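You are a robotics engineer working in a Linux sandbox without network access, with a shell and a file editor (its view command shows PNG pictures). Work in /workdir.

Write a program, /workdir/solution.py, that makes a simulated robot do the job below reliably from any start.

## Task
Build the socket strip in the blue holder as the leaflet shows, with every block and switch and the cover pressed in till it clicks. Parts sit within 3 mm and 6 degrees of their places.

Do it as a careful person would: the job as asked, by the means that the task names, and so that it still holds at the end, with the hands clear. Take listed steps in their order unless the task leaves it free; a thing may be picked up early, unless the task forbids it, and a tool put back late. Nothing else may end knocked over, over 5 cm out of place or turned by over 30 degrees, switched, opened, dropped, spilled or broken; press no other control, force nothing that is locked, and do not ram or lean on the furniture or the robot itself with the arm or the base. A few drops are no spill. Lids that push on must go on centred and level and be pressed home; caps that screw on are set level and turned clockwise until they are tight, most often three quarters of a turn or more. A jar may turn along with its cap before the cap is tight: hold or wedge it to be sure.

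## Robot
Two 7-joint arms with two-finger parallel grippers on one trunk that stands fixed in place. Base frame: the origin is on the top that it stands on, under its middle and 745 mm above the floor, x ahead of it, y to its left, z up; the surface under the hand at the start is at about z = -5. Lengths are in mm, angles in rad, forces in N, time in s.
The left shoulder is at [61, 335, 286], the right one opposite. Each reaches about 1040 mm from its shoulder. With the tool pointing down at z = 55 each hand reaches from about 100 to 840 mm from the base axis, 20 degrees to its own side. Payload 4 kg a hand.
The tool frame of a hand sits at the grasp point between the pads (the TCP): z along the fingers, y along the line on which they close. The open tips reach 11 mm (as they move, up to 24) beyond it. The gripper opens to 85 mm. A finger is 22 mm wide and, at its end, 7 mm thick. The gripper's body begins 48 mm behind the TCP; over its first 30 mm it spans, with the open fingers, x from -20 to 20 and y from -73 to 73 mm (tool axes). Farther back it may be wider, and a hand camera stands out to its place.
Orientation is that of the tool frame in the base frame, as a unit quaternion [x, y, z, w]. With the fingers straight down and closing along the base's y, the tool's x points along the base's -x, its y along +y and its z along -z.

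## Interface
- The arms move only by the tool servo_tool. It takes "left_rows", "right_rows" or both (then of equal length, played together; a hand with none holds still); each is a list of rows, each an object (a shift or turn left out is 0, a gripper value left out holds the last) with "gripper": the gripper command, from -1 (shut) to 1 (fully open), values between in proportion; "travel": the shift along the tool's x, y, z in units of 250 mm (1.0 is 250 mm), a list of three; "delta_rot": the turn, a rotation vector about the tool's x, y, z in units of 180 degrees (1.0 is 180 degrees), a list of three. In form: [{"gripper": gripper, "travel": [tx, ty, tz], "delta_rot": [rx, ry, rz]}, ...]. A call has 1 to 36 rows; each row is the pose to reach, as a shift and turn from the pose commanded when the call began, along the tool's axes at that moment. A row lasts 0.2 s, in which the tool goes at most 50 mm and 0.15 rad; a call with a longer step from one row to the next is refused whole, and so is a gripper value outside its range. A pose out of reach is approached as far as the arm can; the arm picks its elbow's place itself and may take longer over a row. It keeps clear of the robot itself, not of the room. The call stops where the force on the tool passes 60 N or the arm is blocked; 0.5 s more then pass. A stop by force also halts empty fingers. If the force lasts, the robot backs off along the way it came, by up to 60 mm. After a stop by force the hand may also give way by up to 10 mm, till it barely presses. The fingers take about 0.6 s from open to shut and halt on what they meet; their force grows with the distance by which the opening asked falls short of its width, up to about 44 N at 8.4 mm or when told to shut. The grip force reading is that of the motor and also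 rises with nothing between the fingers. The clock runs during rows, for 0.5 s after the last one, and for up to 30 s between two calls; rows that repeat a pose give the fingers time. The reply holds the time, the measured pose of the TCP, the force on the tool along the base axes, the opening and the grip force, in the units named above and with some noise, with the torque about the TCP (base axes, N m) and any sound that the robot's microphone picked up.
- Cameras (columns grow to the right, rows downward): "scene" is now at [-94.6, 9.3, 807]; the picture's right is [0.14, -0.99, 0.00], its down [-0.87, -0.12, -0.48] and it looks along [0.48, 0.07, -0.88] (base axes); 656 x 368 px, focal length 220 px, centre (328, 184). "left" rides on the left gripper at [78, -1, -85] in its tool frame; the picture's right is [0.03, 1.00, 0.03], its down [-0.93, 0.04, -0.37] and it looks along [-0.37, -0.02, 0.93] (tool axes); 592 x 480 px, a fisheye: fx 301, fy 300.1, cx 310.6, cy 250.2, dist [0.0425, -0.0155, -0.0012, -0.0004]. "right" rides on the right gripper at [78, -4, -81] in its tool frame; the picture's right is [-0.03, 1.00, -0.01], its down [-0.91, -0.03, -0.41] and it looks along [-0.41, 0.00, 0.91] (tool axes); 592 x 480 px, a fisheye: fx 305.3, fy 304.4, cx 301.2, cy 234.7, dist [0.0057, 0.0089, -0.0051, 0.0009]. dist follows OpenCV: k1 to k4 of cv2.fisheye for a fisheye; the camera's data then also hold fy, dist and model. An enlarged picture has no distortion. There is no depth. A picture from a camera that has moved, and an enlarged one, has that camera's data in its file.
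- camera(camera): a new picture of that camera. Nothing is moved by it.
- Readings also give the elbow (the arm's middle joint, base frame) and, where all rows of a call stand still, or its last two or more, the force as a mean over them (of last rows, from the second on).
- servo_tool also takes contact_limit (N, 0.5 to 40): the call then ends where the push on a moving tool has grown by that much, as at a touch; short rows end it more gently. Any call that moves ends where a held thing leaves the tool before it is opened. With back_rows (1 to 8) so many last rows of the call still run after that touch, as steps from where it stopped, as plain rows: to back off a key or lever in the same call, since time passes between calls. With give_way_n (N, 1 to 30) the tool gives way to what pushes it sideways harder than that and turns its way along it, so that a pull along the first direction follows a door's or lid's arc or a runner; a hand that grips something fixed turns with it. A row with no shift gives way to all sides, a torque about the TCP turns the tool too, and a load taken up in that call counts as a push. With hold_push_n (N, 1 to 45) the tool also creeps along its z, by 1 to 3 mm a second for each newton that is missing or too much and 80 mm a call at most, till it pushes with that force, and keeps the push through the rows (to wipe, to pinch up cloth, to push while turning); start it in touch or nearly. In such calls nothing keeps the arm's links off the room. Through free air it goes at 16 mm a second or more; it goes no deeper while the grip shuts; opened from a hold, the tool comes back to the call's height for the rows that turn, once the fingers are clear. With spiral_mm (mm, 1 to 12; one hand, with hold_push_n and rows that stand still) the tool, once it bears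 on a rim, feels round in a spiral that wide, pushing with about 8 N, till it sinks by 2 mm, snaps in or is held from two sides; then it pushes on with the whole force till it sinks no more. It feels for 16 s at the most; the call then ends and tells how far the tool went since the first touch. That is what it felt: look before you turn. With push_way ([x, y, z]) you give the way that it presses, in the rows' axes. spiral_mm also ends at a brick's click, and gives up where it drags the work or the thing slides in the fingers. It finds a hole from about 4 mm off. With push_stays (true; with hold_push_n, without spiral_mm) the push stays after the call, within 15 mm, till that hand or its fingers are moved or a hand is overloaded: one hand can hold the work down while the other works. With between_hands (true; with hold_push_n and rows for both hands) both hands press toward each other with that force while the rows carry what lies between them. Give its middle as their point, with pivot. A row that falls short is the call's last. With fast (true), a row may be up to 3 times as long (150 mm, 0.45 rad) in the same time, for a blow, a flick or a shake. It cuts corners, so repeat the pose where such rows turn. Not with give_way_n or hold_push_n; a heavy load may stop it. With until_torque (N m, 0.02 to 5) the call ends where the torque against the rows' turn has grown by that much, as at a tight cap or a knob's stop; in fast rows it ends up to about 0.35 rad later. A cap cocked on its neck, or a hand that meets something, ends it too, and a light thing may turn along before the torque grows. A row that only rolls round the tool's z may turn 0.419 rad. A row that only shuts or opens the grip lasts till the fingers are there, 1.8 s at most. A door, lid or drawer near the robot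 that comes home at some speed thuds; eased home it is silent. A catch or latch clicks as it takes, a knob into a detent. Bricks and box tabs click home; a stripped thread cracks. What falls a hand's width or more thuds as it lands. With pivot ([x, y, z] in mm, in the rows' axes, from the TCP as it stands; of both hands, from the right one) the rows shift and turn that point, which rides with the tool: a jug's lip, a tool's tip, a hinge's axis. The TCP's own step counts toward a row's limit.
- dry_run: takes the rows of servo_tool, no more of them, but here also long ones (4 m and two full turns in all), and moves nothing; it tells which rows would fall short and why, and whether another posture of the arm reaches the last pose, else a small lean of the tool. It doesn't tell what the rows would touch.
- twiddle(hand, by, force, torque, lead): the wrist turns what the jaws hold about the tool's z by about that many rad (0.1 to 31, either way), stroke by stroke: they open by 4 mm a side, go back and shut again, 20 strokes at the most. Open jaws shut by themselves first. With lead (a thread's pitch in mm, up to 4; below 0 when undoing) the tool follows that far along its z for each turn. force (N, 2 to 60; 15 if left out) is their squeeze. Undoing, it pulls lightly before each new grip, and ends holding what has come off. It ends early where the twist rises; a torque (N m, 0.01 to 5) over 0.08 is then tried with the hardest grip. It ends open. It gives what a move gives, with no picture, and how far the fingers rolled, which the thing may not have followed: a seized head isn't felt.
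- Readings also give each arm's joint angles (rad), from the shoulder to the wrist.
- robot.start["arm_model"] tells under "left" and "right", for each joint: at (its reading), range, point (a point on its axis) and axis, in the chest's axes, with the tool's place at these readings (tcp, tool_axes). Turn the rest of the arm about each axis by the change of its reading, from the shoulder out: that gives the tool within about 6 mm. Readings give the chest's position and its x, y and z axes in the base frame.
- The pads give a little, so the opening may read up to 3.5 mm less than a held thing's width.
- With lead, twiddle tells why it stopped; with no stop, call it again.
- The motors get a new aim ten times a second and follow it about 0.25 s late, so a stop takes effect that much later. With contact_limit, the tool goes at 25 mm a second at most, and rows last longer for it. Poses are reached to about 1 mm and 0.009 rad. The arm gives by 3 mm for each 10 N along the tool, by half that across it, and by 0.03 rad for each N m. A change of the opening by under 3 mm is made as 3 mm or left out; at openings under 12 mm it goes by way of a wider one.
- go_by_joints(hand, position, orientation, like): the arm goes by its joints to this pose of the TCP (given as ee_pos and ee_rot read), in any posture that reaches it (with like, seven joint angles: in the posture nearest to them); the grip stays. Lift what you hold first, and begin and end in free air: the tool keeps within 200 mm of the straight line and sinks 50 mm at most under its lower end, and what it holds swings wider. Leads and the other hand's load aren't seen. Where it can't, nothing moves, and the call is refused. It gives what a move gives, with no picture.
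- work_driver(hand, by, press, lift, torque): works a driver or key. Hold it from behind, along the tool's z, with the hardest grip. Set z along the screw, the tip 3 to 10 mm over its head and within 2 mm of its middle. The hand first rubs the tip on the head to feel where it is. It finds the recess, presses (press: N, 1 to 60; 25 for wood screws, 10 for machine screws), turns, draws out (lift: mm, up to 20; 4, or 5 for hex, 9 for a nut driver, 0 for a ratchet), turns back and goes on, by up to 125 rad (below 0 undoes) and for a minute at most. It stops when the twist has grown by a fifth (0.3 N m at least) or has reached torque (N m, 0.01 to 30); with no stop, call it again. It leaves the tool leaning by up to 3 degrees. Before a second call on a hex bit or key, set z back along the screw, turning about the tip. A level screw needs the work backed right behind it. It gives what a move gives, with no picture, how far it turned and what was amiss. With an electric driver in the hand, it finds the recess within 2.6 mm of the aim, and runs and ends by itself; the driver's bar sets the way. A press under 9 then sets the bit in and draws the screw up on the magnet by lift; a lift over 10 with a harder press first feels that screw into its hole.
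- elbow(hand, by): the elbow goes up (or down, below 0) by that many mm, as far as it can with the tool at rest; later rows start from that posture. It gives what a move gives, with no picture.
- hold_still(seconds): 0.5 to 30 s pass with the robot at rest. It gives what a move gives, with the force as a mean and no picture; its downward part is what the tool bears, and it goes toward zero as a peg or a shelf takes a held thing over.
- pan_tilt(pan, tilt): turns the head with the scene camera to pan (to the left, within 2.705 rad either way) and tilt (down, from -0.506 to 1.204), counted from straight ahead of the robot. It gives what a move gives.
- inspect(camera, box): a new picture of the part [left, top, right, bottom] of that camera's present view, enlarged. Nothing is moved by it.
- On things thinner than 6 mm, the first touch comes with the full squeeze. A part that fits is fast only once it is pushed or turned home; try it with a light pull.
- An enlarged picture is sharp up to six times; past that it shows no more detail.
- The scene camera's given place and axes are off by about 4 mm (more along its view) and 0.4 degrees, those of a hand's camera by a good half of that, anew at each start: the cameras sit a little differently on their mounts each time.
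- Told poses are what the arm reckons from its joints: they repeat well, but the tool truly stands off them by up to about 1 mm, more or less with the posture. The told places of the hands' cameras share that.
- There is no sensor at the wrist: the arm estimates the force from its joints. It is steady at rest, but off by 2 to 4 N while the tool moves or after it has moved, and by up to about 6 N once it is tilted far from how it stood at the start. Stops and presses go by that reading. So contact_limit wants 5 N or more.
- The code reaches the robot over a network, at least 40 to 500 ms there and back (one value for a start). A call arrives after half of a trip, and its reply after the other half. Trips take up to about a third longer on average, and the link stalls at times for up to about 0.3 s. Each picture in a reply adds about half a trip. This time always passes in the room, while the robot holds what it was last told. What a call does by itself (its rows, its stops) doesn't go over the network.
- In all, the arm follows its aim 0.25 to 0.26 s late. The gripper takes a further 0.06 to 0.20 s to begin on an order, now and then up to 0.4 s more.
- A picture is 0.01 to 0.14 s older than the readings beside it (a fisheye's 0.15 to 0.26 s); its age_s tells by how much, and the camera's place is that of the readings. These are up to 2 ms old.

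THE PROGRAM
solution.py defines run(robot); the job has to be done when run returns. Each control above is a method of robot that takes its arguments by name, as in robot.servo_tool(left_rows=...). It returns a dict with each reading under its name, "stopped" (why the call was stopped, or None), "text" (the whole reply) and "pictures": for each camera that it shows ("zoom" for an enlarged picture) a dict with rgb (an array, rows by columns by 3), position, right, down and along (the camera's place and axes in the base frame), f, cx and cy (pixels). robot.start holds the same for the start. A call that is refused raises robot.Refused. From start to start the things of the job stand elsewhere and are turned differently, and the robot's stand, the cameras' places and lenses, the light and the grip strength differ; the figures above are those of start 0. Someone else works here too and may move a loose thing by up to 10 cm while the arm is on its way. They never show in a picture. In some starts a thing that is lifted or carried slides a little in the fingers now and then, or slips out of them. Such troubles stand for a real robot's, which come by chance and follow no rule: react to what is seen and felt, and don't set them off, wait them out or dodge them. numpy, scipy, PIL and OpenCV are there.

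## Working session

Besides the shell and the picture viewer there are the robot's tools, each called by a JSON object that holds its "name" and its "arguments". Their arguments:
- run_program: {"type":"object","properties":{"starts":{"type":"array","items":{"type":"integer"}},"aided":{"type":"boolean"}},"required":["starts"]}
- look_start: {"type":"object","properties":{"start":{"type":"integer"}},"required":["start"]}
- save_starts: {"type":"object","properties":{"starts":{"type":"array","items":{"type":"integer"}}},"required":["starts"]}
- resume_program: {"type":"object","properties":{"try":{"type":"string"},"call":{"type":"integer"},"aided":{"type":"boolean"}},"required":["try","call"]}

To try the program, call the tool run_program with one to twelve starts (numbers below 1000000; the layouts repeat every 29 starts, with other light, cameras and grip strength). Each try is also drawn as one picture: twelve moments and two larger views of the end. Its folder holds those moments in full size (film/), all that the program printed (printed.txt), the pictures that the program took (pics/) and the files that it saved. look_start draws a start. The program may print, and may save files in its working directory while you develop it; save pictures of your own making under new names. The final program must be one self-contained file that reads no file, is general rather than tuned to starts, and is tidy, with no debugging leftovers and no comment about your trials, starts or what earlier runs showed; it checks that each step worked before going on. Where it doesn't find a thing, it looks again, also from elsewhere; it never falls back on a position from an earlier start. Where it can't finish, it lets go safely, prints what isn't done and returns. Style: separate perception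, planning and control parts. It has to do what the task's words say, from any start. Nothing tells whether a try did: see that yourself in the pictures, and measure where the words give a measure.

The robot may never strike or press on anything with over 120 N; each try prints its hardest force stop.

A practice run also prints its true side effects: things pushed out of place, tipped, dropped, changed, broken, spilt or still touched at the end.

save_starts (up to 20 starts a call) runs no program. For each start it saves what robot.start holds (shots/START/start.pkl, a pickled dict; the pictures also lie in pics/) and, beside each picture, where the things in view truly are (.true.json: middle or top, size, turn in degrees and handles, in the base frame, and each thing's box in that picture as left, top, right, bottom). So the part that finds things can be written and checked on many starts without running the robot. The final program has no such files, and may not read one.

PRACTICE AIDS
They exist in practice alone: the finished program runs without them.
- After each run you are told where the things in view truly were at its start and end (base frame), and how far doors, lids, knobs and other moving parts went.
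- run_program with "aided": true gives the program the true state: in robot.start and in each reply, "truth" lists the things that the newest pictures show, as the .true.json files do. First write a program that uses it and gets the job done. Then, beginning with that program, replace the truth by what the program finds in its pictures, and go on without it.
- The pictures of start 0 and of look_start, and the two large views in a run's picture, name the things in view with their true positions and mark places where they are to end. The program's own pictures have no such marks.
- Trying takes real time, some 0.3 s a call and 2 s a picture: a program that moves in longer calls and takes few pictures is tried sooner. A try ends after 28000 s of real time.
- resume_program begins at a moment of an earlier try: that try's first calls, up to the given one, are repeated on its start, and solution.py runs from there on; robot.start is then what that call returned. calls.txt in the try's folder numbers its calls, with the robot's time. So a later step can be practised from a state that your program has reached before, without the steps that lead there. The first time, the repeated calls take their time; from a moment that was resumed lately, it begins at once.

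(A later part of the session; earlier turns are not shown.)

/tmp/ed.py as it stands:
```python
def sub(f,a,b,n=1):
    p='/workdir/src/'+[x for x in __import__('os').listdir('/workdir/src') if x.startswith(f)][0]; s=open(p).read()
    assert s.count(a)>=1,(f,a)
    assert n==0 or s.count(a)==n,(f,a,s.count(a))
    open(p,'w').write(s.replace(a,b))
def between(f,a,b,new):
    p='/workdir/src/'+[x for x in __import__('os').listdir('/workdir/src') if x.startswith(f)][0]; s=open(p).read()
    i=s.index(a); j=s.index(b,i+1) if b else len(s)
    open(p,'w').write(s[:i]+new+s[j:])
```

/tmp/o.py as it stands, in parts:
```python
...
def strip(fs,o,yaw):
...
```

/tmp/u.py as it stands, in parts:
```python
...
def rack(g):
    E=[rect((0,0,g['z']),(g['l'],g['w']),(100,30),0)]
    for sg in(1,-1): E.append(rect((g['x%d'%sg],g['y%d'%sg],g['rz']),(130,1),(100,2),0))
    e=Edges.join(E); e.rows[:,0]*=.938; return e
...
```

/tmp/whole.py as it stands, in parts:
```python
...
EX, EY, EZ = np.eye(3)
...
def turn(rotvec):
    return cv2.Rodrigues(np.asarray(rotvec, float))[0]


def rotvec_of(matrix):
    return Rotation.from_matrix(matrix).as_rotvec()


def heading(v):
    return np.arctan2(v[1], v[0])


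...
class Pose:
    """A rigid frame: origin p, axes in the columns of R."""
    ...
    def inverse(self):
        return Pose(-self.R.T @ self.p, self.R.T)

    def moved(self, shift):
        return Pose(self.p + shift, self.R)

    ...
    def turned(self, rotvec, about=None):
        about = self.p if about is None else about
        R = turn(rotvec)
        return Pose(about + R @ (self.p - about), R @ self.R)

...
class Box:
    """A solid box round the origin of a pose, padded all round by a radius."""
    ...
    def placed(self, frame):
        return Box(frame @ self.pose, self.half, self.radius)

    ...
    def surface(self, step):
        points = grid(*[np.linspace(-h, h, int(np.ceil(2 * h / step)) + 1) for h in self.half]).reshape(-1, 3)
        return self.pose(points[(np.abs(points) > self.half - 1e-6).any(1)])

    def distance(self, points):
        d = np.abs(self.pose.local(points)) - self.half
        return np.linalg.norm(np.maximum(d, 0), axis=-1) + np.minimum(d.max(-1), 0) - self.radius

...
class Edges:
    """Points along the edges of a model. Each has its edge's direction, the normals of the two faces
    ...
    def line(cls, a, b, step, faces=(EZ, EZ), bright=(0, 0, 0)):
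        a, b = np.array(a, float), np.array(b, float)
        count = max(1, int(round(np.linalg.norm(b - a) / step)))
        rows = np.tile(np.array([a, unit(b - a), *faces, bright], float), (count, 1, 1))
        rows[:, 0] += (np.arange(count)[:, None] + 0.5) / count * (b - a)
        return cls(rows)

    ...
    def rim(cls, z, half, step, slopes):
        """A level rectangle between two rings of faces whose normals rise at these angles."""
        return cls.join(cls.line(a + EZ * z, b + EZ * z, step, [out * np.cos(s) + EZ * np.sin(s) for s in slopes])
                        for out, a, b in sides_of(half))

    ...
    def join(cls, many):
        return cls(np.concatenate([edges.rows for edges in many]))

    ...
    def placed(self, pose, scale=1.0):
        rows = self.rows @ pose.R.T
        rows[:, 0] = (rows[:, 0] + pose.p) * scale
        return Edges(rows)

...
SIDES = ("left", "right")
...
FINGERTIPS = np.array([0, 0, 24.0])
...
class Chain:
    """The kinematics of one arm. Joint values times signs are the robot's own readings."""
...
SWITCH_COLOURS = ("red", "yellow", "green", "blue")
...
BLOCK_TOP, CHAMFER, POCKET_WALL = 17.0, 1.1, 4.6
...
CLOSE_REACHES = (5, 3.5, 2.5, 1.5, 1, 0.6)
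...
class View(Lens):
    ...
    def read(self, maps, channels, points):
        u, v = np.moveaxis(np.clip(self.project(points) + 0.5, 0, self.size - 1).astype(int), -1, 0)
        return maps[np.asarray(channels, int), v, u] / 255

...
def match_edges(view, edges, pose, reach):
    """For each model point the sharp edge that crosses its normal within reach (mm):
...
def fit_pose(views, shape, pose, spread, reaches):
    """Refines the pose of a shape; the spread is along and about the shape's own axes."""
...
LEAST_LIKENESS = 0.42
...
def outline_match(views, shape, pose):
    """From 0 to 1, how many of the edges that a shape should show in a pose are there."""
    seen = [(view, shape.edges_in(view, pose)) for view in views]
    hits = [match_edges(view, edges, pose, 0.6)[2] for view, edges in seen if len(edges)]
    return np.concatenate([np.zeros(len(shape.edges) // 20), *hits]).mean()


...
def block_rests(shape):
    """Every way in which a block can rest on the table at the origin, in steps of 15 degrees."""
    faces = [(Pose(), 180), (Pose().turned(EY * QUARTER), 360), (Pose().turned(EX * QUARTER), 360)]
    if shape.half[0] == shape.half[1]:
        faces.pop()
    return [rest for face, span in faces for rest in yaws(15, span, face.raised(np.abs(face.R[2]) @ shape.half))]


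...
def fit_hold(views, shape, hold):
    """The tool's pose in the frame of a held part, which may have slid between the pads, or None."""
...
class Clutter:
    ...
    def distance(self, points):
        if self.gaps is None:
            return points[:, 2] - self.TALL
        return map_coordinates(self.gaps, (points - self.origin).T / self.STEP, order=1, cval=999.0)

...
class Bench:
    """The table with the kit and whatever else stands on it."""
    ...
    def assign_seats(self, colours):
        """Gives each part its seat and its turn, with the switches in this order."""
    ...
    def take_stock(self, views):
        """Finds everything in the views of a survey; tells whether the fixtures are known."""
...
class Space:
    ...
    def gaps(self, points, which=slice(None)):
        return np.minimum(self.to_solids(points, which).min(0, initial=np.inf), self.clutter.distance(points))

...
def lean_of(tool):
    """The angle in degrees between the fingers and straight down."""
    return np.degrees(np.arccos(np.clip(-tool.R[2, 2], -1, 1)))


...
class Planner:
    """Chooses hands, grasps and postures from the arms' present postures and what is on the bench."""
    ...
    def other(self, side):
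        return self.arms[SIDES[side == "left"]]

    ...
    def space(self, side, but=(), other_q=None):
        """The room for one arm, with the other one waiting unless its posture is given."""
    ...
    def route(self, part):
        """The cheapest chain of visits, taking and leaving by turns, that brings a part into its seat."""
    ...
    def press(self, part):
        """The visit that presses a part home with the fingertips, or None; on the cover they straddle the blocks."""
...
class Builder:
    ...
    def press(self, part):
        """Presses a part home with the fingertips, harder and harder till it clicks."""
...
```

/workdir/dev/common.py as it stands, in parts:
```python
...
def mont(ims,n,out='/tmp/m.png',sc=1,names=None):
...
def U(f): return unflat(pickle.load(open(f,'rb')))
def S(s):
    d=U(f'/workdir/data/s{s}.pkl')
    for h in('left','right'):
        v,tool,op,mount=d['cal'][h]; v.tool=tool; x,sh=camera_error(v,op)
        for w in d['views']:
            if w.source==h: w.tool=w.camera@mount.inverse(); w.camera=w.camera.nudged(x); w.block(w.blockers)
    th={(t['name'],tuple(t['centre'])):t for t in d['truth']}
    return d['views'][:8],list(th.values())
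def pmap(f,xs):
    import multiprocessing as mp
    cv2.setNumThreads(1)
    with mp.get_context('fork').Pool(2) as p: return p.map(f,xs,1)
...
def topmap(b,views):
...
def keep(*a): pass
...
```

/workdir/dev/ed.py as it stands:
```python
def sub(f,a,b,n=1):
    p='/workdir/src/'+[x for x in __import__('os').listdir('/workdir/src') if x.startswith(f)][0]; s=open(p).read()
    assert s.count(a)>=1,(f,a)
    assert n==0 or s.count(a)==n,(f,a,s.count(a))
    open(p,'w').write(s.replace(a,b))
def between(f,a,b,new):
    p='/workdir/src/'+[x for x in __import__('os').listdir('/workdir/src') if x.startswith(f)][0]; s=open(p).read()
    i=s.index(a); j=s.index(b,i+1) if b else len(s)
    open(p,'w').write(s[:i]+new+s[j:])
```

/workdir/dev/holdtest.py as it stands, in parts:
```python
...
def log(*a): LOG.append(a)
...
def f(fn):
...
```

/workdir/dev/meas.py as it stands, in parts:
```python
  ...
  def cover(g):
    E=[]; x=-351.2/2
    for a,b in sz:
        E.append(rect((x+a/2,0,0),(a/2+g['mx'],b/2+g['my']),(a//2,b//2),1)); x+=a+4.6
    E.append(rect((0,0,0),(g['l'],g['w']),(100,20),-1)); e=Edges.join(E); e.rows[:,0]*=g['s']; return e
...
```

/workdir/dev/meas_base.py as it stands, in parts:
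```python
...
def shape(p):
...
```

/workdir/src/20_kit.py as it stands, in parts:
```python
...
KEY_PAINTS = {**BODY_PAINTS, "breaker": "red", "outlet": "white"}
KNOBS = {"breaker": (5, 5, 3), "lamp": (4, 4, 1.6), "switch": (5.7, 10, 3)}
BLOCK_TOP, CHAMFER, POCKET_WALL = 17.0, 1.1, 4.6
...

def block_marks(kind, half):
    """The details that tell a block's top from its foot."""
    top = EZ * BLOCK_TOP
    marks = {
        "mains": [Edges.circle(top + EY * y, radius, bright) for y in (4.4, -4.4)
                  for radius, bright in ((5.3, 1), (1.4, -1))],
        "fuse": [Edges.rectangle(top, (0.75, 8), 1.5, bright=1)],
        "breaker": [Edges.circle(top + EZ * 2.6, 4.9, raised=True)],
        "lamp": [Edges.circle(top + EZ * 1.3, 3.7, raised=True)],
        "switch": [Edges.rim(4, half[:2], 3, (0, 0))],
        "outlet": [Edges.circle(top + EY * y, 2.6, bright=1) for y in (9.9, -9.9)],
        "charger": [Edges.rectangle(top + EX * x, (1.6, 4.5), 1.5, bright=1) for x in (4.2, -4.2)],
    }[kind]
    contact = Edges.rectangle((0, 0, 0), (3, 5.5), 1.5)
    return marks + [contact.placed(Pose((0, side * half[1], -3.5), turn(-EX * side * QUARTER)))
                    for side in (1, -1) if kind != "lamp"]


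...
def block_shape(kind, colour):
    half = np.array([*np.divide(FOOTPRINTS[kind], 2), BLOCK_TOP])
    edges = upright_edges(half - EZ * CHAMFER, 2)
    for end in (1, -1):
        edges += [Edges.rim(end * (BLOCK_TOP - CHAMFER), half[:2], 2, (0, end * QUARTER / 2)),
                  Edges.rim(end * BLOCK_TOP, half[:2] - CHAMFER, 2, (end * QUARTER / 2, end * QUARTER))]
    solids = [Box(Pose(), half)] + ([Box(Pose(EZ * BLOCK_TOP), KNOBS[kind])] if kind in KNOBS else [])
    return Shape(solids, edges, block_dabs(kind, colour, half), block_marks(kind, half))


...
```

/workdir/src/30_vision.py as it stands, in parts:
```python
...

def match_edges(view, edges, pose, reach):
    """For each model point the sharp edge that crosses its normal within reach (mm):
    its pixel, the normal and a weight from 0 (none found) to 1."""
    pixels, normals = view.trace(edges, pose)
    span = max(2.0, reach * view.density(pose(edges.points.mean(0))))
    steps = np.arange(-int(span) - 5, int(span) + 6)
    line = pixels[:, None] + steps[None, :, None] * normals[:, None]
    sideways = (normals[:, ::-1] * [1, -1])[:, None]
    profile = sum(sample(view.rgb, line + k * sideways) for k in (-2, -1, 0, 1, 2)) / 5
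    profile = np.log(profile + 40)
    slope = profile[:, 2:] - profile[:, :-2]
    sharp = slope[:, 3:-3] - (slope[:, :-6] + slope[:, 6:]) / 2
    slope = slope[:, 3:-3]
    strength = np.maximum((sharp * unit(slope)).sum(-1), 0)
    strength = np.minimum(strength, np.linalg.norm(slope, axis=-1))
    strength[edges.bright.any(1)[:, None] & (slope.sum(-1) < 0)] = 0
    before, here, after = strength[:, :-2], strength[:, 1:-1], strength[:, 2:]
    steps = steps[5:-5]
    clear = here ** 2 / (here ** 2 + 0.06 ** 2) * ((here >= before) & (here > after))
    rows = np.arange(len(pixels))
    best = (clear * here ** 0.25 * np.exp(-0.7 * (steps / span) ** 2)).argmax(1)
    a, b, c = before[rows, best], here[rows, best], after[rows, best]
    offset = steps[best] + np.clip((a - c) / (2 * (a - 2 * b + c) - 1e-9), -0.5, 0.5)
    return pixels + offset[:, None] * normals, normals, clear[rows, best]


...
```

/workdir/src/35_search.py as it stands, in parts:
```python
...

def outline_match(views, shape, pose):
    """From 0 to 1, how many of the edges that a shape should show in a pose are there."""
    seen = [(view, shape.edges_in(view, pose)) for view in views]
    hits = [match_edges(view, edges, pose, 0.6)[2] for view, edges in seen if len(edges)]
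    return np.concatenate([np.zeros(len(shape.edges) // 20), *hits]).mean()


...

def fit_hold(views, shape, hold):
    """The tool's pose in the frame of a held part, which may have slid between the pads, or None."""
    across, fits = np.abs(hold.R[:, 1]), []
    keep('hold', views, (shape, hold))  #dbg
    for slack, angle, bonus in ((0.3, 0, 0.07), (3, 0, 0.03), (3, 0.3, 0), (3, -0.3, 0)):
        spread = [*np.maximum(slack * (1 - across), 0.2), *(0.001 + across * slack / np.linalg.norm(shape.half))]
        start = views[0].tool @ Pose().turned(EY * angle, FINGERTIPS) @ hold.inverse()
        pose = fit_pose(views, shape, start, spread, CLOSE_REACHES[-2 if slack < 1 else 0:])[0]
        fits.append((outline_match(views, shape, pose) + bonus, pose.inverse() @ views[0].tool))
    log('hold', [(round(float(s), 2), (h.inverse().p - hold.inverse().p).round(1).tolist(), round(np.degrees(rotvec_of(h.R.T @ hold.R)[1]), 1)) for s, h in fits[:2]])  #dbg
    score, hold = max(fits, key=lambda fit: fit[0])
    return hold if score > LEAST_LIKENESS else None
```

View /tmp/m.png

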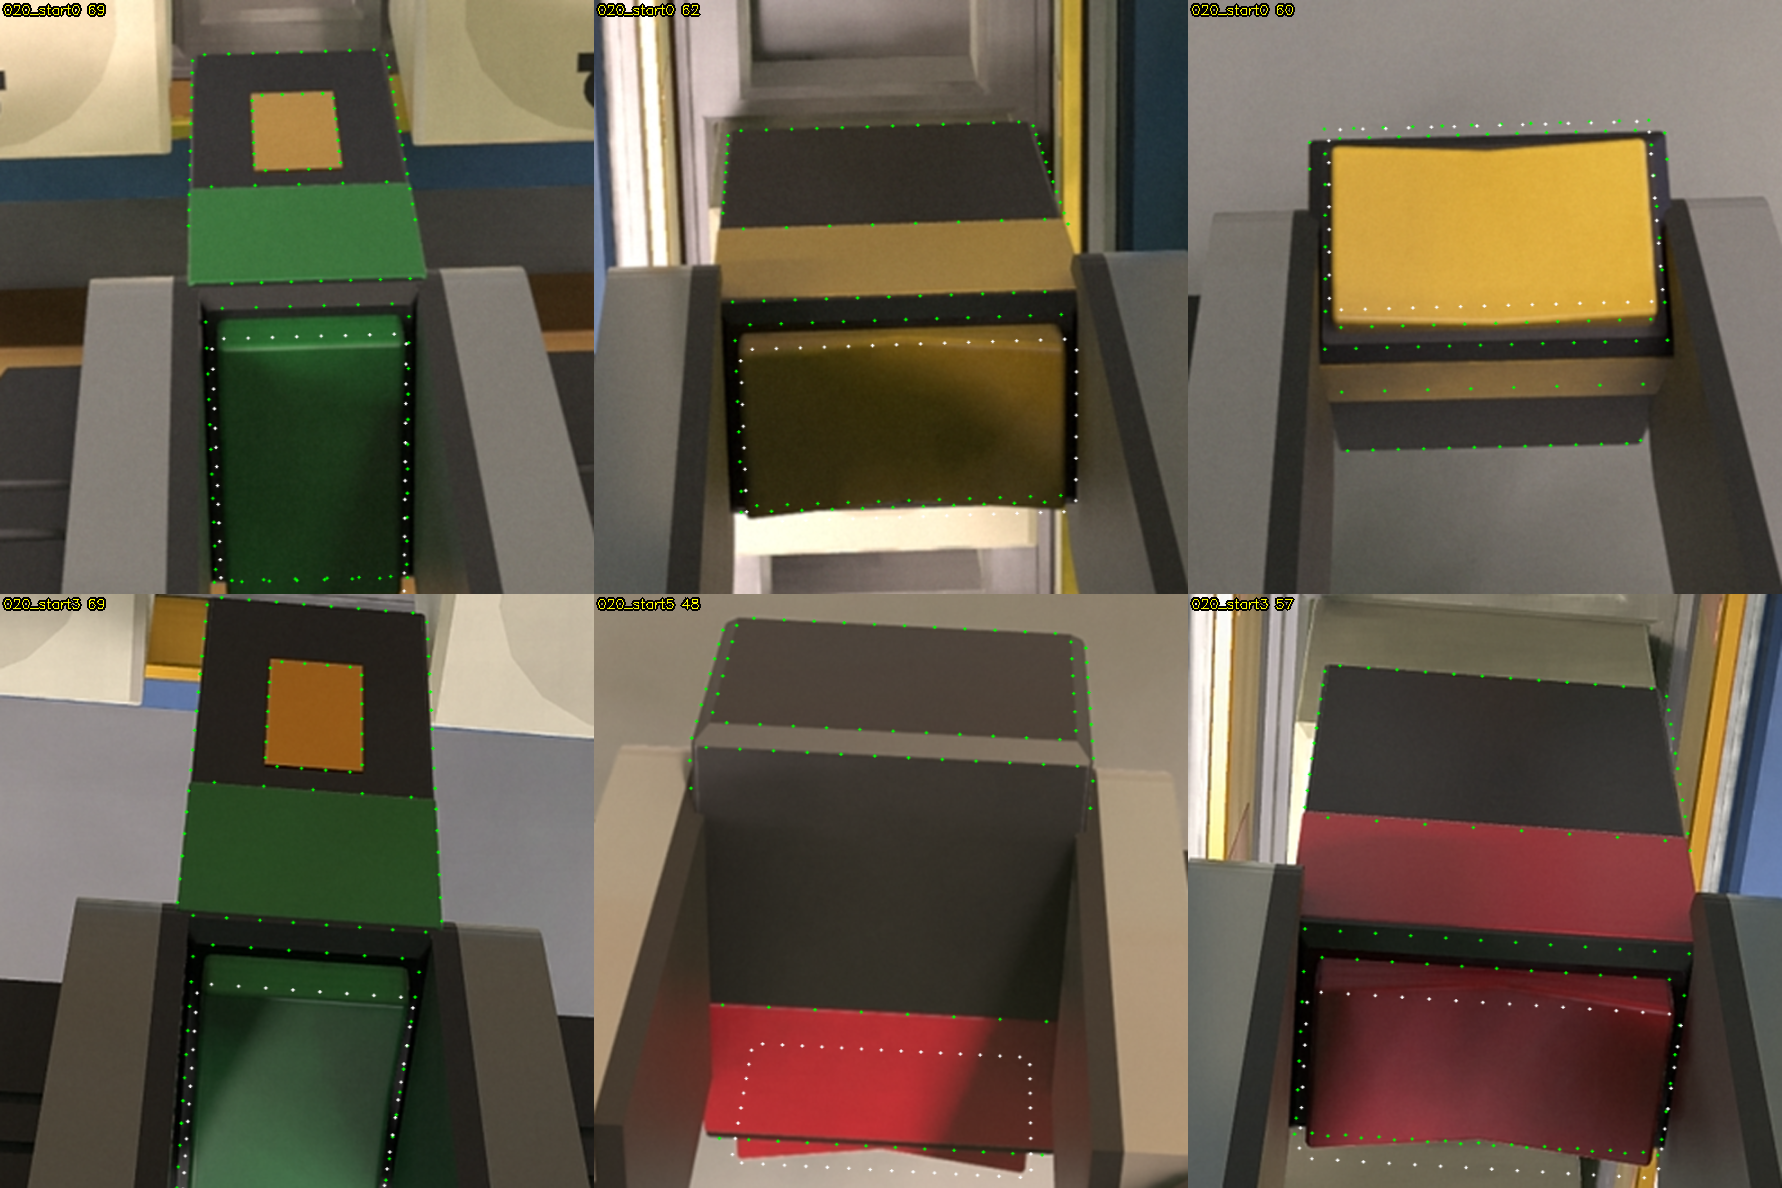

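```bash
cd /workdir && cat > /tmp/e.py <<'EOF'
exec(open('/workdir/dev/ed.py').read())
sub('20','"switch": (5.7, 10, 3)}','"switch": (6.5, 10.9, 3)}')
sub('20','''def block_marks(kind, half):''','''def rocker_edges():
    """The outline of a switch's rocker, which dips in its middle."""
    edges = [Edges.rim(BLOCK_TOP, (5.6, 10), 2, (0, 0))]
    for x, y in product((1, -1), repeat=2):
        corner = (5.6 * x, 10 * y, BLOCK_TOP + 2.4)
        edges += [Edges.line(corner, (5.6 * x, 0, BLOCK_TOP + 1.4), 2, (EZ, EX * x)),
                  Edges.line(corner, (0, *corner[1:]), 2, (EZ, EY * y))]
    return edges


def block_marks(kind, half):''')
sub('20','''    solids = [Box(Pose(), half)] + (''','''    if kind == "switch":
        edges[-1:] = rocker_edges()
    solids = [Box(Pose(), half)] + (''')
sub('20','''    for end in (1, -1):
        edges += [Edges.rim(end''','''    for end in (-1, 1):
        edges += [Edges.rim(end''')
between('35','def fit_hold',None,'''def fit_hold(views, shape, hold):
    """The tool's pose in the frame of a held part, which may have slid between the pads, or None."""
    across, tool, fits = np.abs(hold.R[:, 1]), views[0].tool, []
    keep('hold', views, (shape, hold))  #dbg
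    guesses = [(0.3, 0, 0, 0.1)] + [(2, shift, angle, 0.02 * (shift == angle))
                                    for shift, angle in product((0, 4, -4, 8, -8), (0, 0.2, -0.2))]
    for slack, shift, angle, bonus in guesses:
        spread = [*np.maximum(slack * (1 - across), 0.2), *(0.001 + across * slack / np.linalg.norm(shape.half))]
        start = tool @ Pose(EX * shift).turned(EY * angle * BLOCK_TOP / shape.half.max(), FINGERTIPS) @ hold.inverse()
        pose = fit_pose(views, shape, start, spread, CLOSE_REACHES[-2 if slack < 1 else 2:])[0]
        fits.append((outline_match(views, shape, pose, 0.3) + bonus, pose.inverse() @ tool))
    log('hold', [(round(float(s), 2), (h.inverse().p - hold.inverse().p).round(1).tolist(), round(float(np.degrees(rotvec_of(h.R.T @ hold.R)[1])), 1)) for s, h in [fits[0], max(fits[1:], key=lambda f: f[0])]])  #dbg
    score, hold = max(fits, key=lambda fit: fit[0])
    return hold if score > LEAST_LIKENESS else None


''')
sub('35','''def outline_match(views, shape, pose):''','''def outline_match(views, shape, pose, reach=0.6):''')
sub('35','''match_edges(view, edges, pose, 0.6)''','''match_edges(view, edges, pose, reach)''')
EOF
python /tmp/e.py; cat > dev/holdsum.py <<'EOF'
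import re,sys,numpy as np
from collections import defaultdict
G=defaultdict(list)
for l in sys.stdin:
    m=re.search(r'true \[(.*?)\] fit (\[(.*?)\]|None) (.*)',l)
    if not m: print(l[:100]); continue
    t=np.array(m.group(1).split(),float); f=np.array(m.group(3).split(),float) if m.group(3) else t*0+99
    fits=eval(m.group(4)); w=l.split(); lean=float(re.search(r'lean *(\d+)',l).group(1))
    if w[0]!='3': G[(w[2],w[4],lean>30)].append([*fits[1][1],fits[0][0]-.1,fits[1][0]])
    if np.abs(f).max()>1.3: print(l.strip()[:170])
for k,v in G.items(): print(k,len(v),np.median(v,0).round(2))
EOF
time python dev/holdtest.py '020*' | python dev/holdsum.py
```

```text
3 030 breaker l ax1 lean   0 true [0.9 0.7 1.9] fit [ 0.4 -0.1  1.8] [(0.68, [-0.0, -0.0, 0.0], 0.0), (0.82, [0.4, -0.1, 1.8], -0.3)]
3 091 cover   l ax1 lean  20 true [0.  0.3 3. ] fit [ 0.3 -0.   1.9] [(1.0, [0.3, -0.0, 1.9], -0.1), (0.91, [0.1, 0.1, 2.2], -0.2)]
3 022 fuse    r ax1 lean  50 true [-1.4 -0.6  3.8] fit [-0.9 -0.1  2.1] [(0.68, [-0.2, -0.1, 0.6], -1.1), (0.81, [-0.9, -0.1, 2.1], -0.4)]
7 018 fuse    r ax1 lean  70 true [ 1.9 -0.1  0.4] fit [ 2.1 -0.1 -0.5] [(0.54, [0.3, -0.2, 0.1], -1.4), (0.78, [2.1, -0.1, -0.5], -0.7)]
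3 037 lamp    l ax1 lean   0 true [-0.2  0.9  2.7] fit [ 0.  -0.3  1.5] [(0.79, [0.4, -0.3, 0.3], 1.2), (0.79, [0.0, -0.3, 1.5], 0.4)]
4 038 lamp    l ax1 lean  50 true [ 1.6 -0.8 -1.2] fit [ 2.3 -0.1 -2.4] [(0.74, [0.2, 0.1, 0.1], -0.2), (0.82, [2.3, -0.1, -2.4], 0.1)]
7 041 lamp    l ax1 lean  20 true [-0.4 -0.5 -0.9] fit [ 0.4  0.1 -2.1] [(0.64, [-0.3, 0.1, -0.2], -1.5), (0.82, [0.4, 0.1, -2.1], -0.4)]
3 017 mains   l ax1 lean   0 true [0.7 0.4 2.9] fit [ 0.7 -0.   1.5] [(0.44, [0.1, -0.0, 0.0], 0.0), (0.82, [0.7, -0.0, 1.5], -0.0)]
3 049 outlet  l ax1 lean  10 true [-0.8 -1.3  4.2] fit [-0.6 -0.1  2.1] [(0.71, [-0.1, -0.0, 1.0], -0.3), (0.79, [-0.6, -0.1, 2.1], 0.1)]
3 007 rail    r ax1 lean  10 true [1.4 1.1 4.2] fit [-0.4 -0.   2. ] [(0.8, [-0.0, 0.0, 0.0], -0.0), (0.81, [-0.4, -0.0, 2.0], -0.3)]
3 055 switch  l ax1 lean  50 true [1.8 0.1 1.7] fit [ 1.5 -0.2  0.7] [(0.49, [-0.3, -0.1, -0.3], 1.0), (0.85, [1.5, -0.2, 0.7], -0.3)]
3 061 switch  l ax1 lean  50 true [1.7 0.4 1.3] fit [ 1.7 -0.2  0.5] [(0.38, [0.1, -0.1, 0.0], -0.4), (0.83, [1.7, -0.2, 0.5], 0.1)]
3 067 switch  l ax1 lean  50 true [2.8 0.1 1.1] fit [ 1.4 -0.2 -0.5] [(0.74, [0.4, -0.1, 0.3], 1.4), (0.87, [1.4, -0.2, -0.5], 0.5)]
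4 059 switch  r ax1 lean   0 true [-4.4 -0.2 -0.9] fit [-4.8 -0.  -0.4] [(0.52, [0.1, -0.1, -0.0], 1.0), (0.81, [-4.8, -0.0, -0.4], -0.0)]
4 070 switch  l ax0 lean  10 true [ 1.6  0.5 -0.5] fit [ 1.7 -0.  -1.3] [(0.81, [0.8, -0.0, 0.2], 0.8), (0.84, [1.7, -0.0, -1.3], -0.8)]
5 056 switch  r ax1 lean  50 true [ 2.6 -0.1 -0.3] fit [ 1.4  0.1 -1. ] [(0.8, [0.6, 0.0, 0.0], 0.2), (0.84, [1.4, 0.1, -1.0], 0.4)]
7 057 switch  r ax1 lean 110 true [-2.3 -0.2  0.1] fit [-1.4  0.  -0.7] [(0.36, [-0.2, -0.0, 0.1], 0.0), (0.71, [-1.4, 0.0, -0.7], -0.4)]
('breaker', 'ax1', True) 4 [ 1.   -0.1  -1.5   0.73  0.77]
('breaker', 'ax1', False) 3 [ 0.3  -0.1  -0.7   0.82  0.83]
('breaker', 'ax0', True) 2 [ 0.15 -0.1  -0.3   0.77  0.8 ]
('breaker', 'ax0', False) 1 [ 0.5  -0.1  -1.    0.83  0.86]
('charger', 'ax1', True) 2 [ 0.05 -0.05 -0.35  0.81  0.83]
('charger', 'ax1', False) 2 [ 0.65 -0.1  -0.1   0.86  0.88]
('charger', 'ax0', False) 2 [ 0.4  -0.1   0.1   0.9   0.92]
('cover', 'ax1', False) 3 [ 0.3  -0.1   0.3   0.72  0.72]
('fuse', 'ax1', True) 7 [ 0.5  -0.1  -0.7   0.74  0.78]
('fuse', 'ax1', False) 2 [-0.05 -0.15 -0.3   0.82  0.84]
('fuse', 'ax0', False) 2 [ 1.05 -0.05 -0.7   0.82  0.85]
('lamp', 'ax0', True) 1 [ 0.7  -0.1  -1.2   0.73  0.79]
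('lamp', 'ax1', False) 4 [-0.05  0.15 -1.    0.66  0.8 ]
('lamp', 'ax1', True) 3 [ 1.6   0.   -1.8   0.64  0.72]
('mains', 'ax1', True) 4 [ 0.25 -0.05 -0.4   0.81  0.83]
('mains', 'ax1', False) 3 [ 0.2   0.   -0.2   0.77  0.79]
('mains', 'ax0', False) 1 [-0.1   0.    0.3   0.79  0.81]
('outlet', 'ax1', False) 11 [-0.2   0.   -0.4   0.75  0.77]
('outlet', 'ax0', False) 5 [ 0.   -0.1   0.    0.77  0.79]
('rail', 'ax1', False) 9 [0.   0.   0.1  0.8  0.82]
('switch', 'ax1', True) 15 [ 0.5   0.   -0.7   0.77  0.81]
('switch', 'ax1', False) 14 [ 0.4   0.   -0.8   0.76  0.8 ]
('switch', 'ax0', False) 6 [ 1.2  -0.05 -1.55  0.74  0.84]
real	0m8.210s
user	0m15.790s
sys	0m0.150s
```

```bash
cd /workdir && cat dev/maps.py | head -30; ls data | head -40; for r in 020_start0 020_start3 020_start4 020_start5; do n=$(grep -m1 REFUSED runs/$r/log.txt | sed -E 's/.* c([0-9]+)\].*/\1/'); grep -E "^ *($((n-1))|$n|$((n+1))|$((n+2)))\b" runs/$r/calls.txt | cut -c1-260; echo; done
```

```text
exec(open('/workdir/dev/common.py').read())
def f(s):
    views,tr=S(s); b=pickle.load(open(f'/workdir/data/bench{s}.pkl','rb'))
    print(s,b.base.pose.p.round(),round(np.degrees(heading(b.base.pose.R[:,0]))),'rack',b.rack.pose.p.round(),round(np.degrees(heading(b.rack.pose.R[:,0]))),'cover',b.cover.pose.p.round(),round(np.degrees(heading(b.cover.pose.R[:,0]))),round(b.scale,3))
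    return topmap(b,views)
ss=[int(a) for a in sys.argv[1:]] or range(12)
mont(pmap(f,ss),2,sc=.9,names=ss)
bench0.pkl
bench1.pkl
bench10.pkl
bench11.pkl
bench2.pkl
bench3.pkl
bench4.pkl
bench5.pkl
bench6.pkl
bench7.pkl
bench8.pkl
bench9.pkl
s0.pkl
s1.pkl
s10.pkl
s11.pkl
s2.pkl
s3.pkl
s4.pkl
s5.pkl
s6.pkl
s7.pkl
s8.pkl
s9.pkl
293 458.1 s servo_tool
294 459.7 s servo_tool
295 464.5 s servo_tool
296 465.3 s servo_tool

803 1274.7 s servo_tool
804 1279.0 s go_by_joints
805 1282.4 s servo_tool
806 1283.4 s hold_still

980 1790.0 s servo_tool
981 1791.6 s servo_tool
982 1799.5 s servo_tool
983 1800.3 s servo_tool

340 632.6 s servo_tool
341 634.4 s servo_tool
342 637.9 s servo_tool
343 641.5 s servo_tool
```

```bash
cd /workdir && cat > dev/mkbench.py <<'EOF'
exec(open('/workdir/dev/common.py').read())
def log(*a): pass
def f(s):
    views,tr=S(s); b=Bench(); t=time.time(); ok=b.take_stock(views); d=U(f'/workdir/data/s{s}.pkl')
    b.mounts={h:d['cal'][h][3] for h in SIDES}; b.views=None
    pickle.dump(b,open(f'/workdir/data/bench{s}.pkl','wb'))
    print(s,ok,round(time.time()-t),b.base.pose.p.round(),round(np.degrees(heading(b.base.pose.R[:,0]))),'rack',b.rack.pose.p.round(),'cover',b.cover.pose.p.round(),round(b.scale,3),[str(p) for p in b.parts if not p.pose],flush=True)
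    return topmap(b,views)
ss=[int(a) for a in sys.argv[1:]] or range(12)
mont(pmap(f,ss),3,sc=.75,names=ss)
EOF
time python dev/mkbench.py
```

```text
0 True 39 [271. 382.  11.] -92 rack [358. 379.   1.] cover [459. 320.  10.] 0.938 []
1 True 48 [173. 422.   8.] -84 rack [260. 431.  -2.] cover [354. 413.   8.] 1.032 []
2 True 51 [264. 381.   9.] -95 rack [351. 374.  -3.] cover [426. 387.   8.] 1.027 []
3 True 45 [272. 375.  21.] -90 rack [358. 374.  10.] cover [462. 410.  20.] 1.021 []
5 True 34 [262. 112.   9.] -92 rack [349. 109.  -2.] cover [443.  83.   8.] 1.028 []
4 True 44 [244. 269.  14.] -86 rack [331. 275.   3.] cover [412. 247.  13.] 1.002 []
7 True 34 [247. 170.  14.] -93 rack [334. 166.   4.] cover [402. 152.  13.] 0.937 []
6 True 44 [179. 297.  10.] -85 rack [266. 305.  -1.] cover [380. 329.   9.] 1.003 []
8 True 44 [227. 255.  11.] -94 rack [314. 249.  -0.] cover [419. 235.   9.] 0.946 []
9 True 45 [237. 231.  11.] -84 rack [324. 241.  -1.] cover [422. 235.  10.] 1.027 []
11 True 35 [269. 181.  11.] -94 rack [356. 176.  -1.] cover [459. 230.   9.] 1.012 []
10 True 43 [284. 384.   7.] -95 rack [371. 376.  -4.] cover [478. 376.   6.] 0.935 []
real	4m20.157s
user	8m24.293s
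sys	0m7.366s
```

View /tmp/m.png

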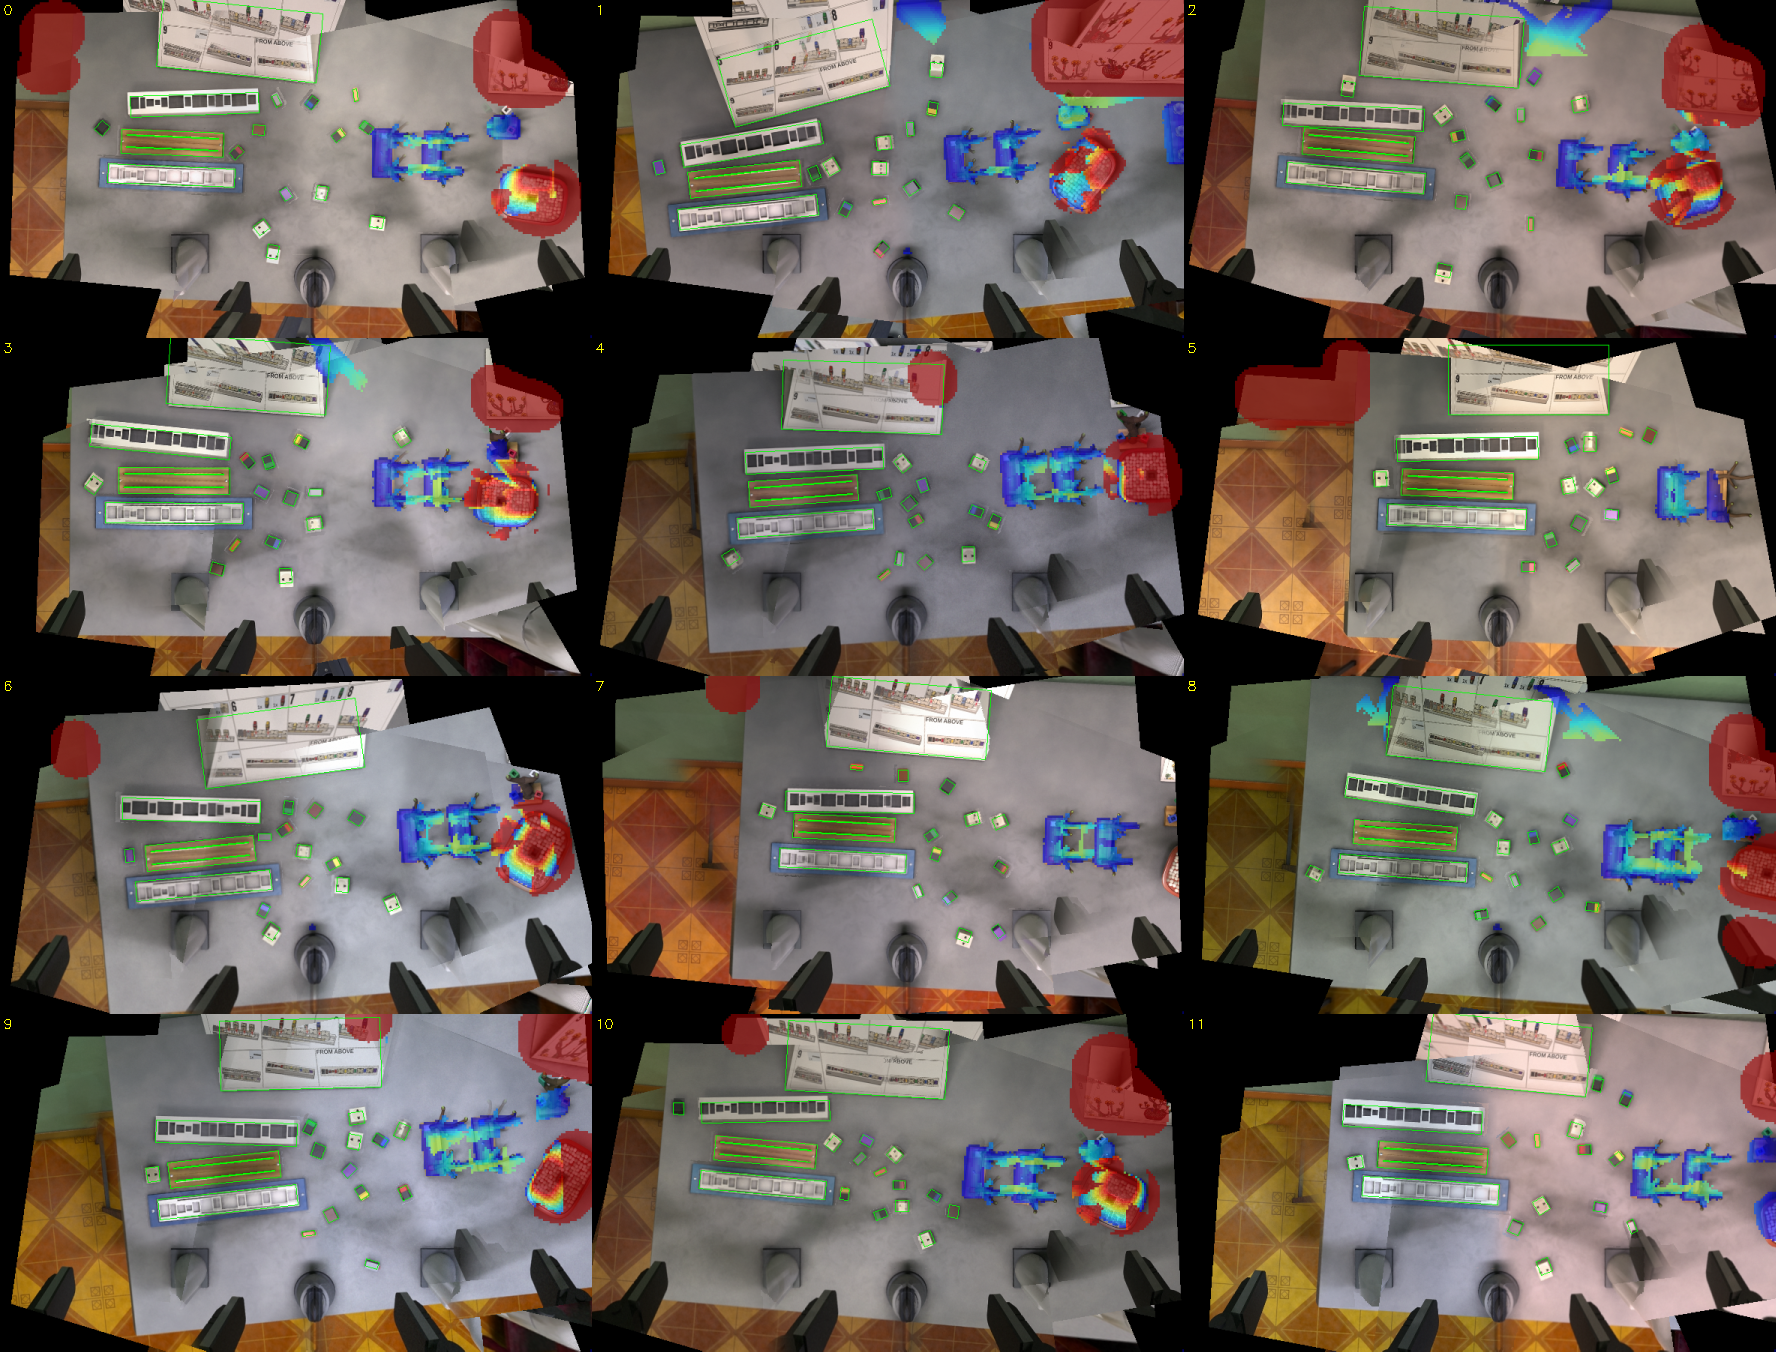

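```bash
cd /workdir && cat > dev/plantest.py <<'EOF'
exec(open('/workdir/dev/common.py').read())
class A:
    def __init__(s,h,m): s.side=h; s.chain=Chain(h); s.mount=m
    @property
    def tool(s): return s.chain.tool(s.q)
LOG=[]
def log(*a): LOG.append(a)
def load(s):
    b=pickle.load(open(f'/workdir/data/bench{s%12}.pkl','rb')); arms={h:A(h,b.mounts[h]) for h in SIDES}
    P=Planner(b,arms); rng=np.random.default_rng(s)
    for h in SIDES: arms[h].q=P.waiting[h]
    b.assign_seats(SWITCH_COLOURS)
    if s>=12:
        if s>=36:
            g=Pose(np.array([rng.uniform(165,290),np.clip(b.base.pose.p[1]+rng.uniform(-20,60),100,440),b.base.pose.p[2]]),turn(EZ*np.radians(rng.uniform(-97,-83))))@b.base.pose.inverse()
            for t in [b.base,b.rack,b.cover,b.leaflet]+b.rails: t.pose=g@t.pose
        places=[p.pose.p*[1,1,0] for p in b.blocks]; rng.shuffle(places)
        for p in b.blocks: p.pose=None
        for p,c in zip(b.blocks,places):
            sp=P.space('left'); R=block_rests(p.shape)
            for k in range(999):
                r=R[rng.integers(12)] if rng.random()<(.8 if p.kind=='outlet' else .25) else R[rng.integers(12,len(R))]
                r=r.turned(EZ*rng.uniform(0,7)).moved(c+[*rng.normal(0,.5*k,2),b.table_z]); pts=p.shape.body.placed(r).surface(6)
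                if sp.gaps(pts).min()>9 and r.p[0]>5 and min(x.distance(pts).min() for x in Chain('left').column)>25: break
            p.pose=r
    return b,P,arms
def short(r): return ''.join(v.grasp.side[0].upper()*(i%2==0)+'>'*(i%2)+str(round(lean_of(v.pose@v.grasp.hold))) for i,v in enumerate(r)) if r else 'NONE'
def f(s):
    b,P,arms=load(s); out=[]; n=0; T=time.time(); right=0
    for p in b.order:
        t=time.time(); r=P.route(p); t=time.time()-t; was=p.pose.p.round()
        if r: h=r[-1].grasp.side; arms[h].q=r[-1].q; P.other(h).q=P.waiting[P.other(h).side]; n+=len(r)//2
        p.pose=b.base.pose@p.seat; pr=P.press(p); p.seated=p.entered=True
        if pr: h=pr.grasp.side; arms[h].q=pr.q; P.other(h).q=P.waiting[P.other(h).side]; right+=h=='right'
        if not r or not pr or t>8 or len(r)>6 or 'v' in sys.argv: out.append(f"{p}{was[:2].astype(int) if not r else ''}:{short(r)}({t:.0f}s)p{pr and pr.grasp.side[0]}{pr and round(lean_of(pr.grasp.hold))}")
    print(s,b.base.pose.p[:2].round(),n,'carries',right,'right presses',f'{time.time()-T:.0f}s',' '.join(out),flush=True)
if __name__=='__main__':
    a=[int(a) for a in sys.argv[1:] if a!='v']; pmap(f,range(*a) if len(a)==2 else a)
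EOF
time python dev/plantest.py 0 24
```

```text
0 [271. 382.] 21 carries 6 right presses 32s lamp[ 485 -109]:NONE(7s)pl0 yellow switch[377 -63]:NONE(7s)pl7
1 [173. 422.] 23 carries 7 right presses 45s yellow switch[449 -69]:NONE(7s)pl20 green switch[277 246]:NONE(7s)pr14
2 [264. 381.] 26 carries 4 right presses 38s red switch[325 -99]:NONE(8s)pl0
3 [272. 375.] 28 carries 3 right presses 28s 
5 [262. 112.] 27 carries 8 right presses 23s 
4 [244. 269.] 26 carries 7 right presses 27s 
7 [247. 170.] 25 carries 14 right presses 29s red switch[ 230 -251]:NONE(7s)pl14
6 [179. 297.] 17 carries 11 right presses 47s fuse[380  -2]:NONE(7s)pl27 breaker[310 133]:NONE(7s)pl27 lamp[192  27]:NONE(7s)pr20 red switch[328  80]:NONE(8s)pl27 cover[380 329]:NONE(0s)pr14
8 [227. 255.] 28 carries 14 right presses 27s 
9 [237. 231.] 29 carries 16 right presses 26s 
10 [284. 384.] 27 carries 3 right presses 40s yellow switch[258 165]:NONE(7s)pl7
11 [269. 181.] 29 carries 9 right presses 25s 
12 [271. 382.] 21 carries 6 right presses 30s lamp[332 208]:NONE(7s)pl0 yellow switch[470 102]:NONE(7s)pl7
13 [173. 422.] 22 carries 7 right presses 34s red switch[449 -69]:NONE(7s)pl14
14 [264. 381.] 27 carries 3 right presses 29s 
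15 [272. 375.] 28 carries 2 right presses 31s 
16 [244. 269.] 23 carries 13 right presses 18s 
17 [262. 112.] 27 carries 7 right presses 18s 
19 [247. 170.] 21 carries 16 right presses 25s fuse[  58 -244]:NONE(0s)pr0 breaker[  48 -153]:NONE(7s)pr0
18 [179. 297.] 19 carries 12 right presses 41s fuse[ 133 -205]:NONE(7s)pl27 lamp[388  69]:NONE(8s)pr20 cover[380 329]:NONE(0s)pr14
20 [227. 255.] 23 carries 14 right presses 28s fuse[ 354 -190]:NONE(6s)pl14
21 [237. 231.] 25 carries 16 right presses 26s 
23 [269. 181.] 24 carries 8 right presses 17s 
22 [284. 384.] 23 carries 3 right presses 27s yellow switch[487 607]:NONE(7s)pl7
real	5m58.139s
user	11m46.981s
sys	0m0.479s
```

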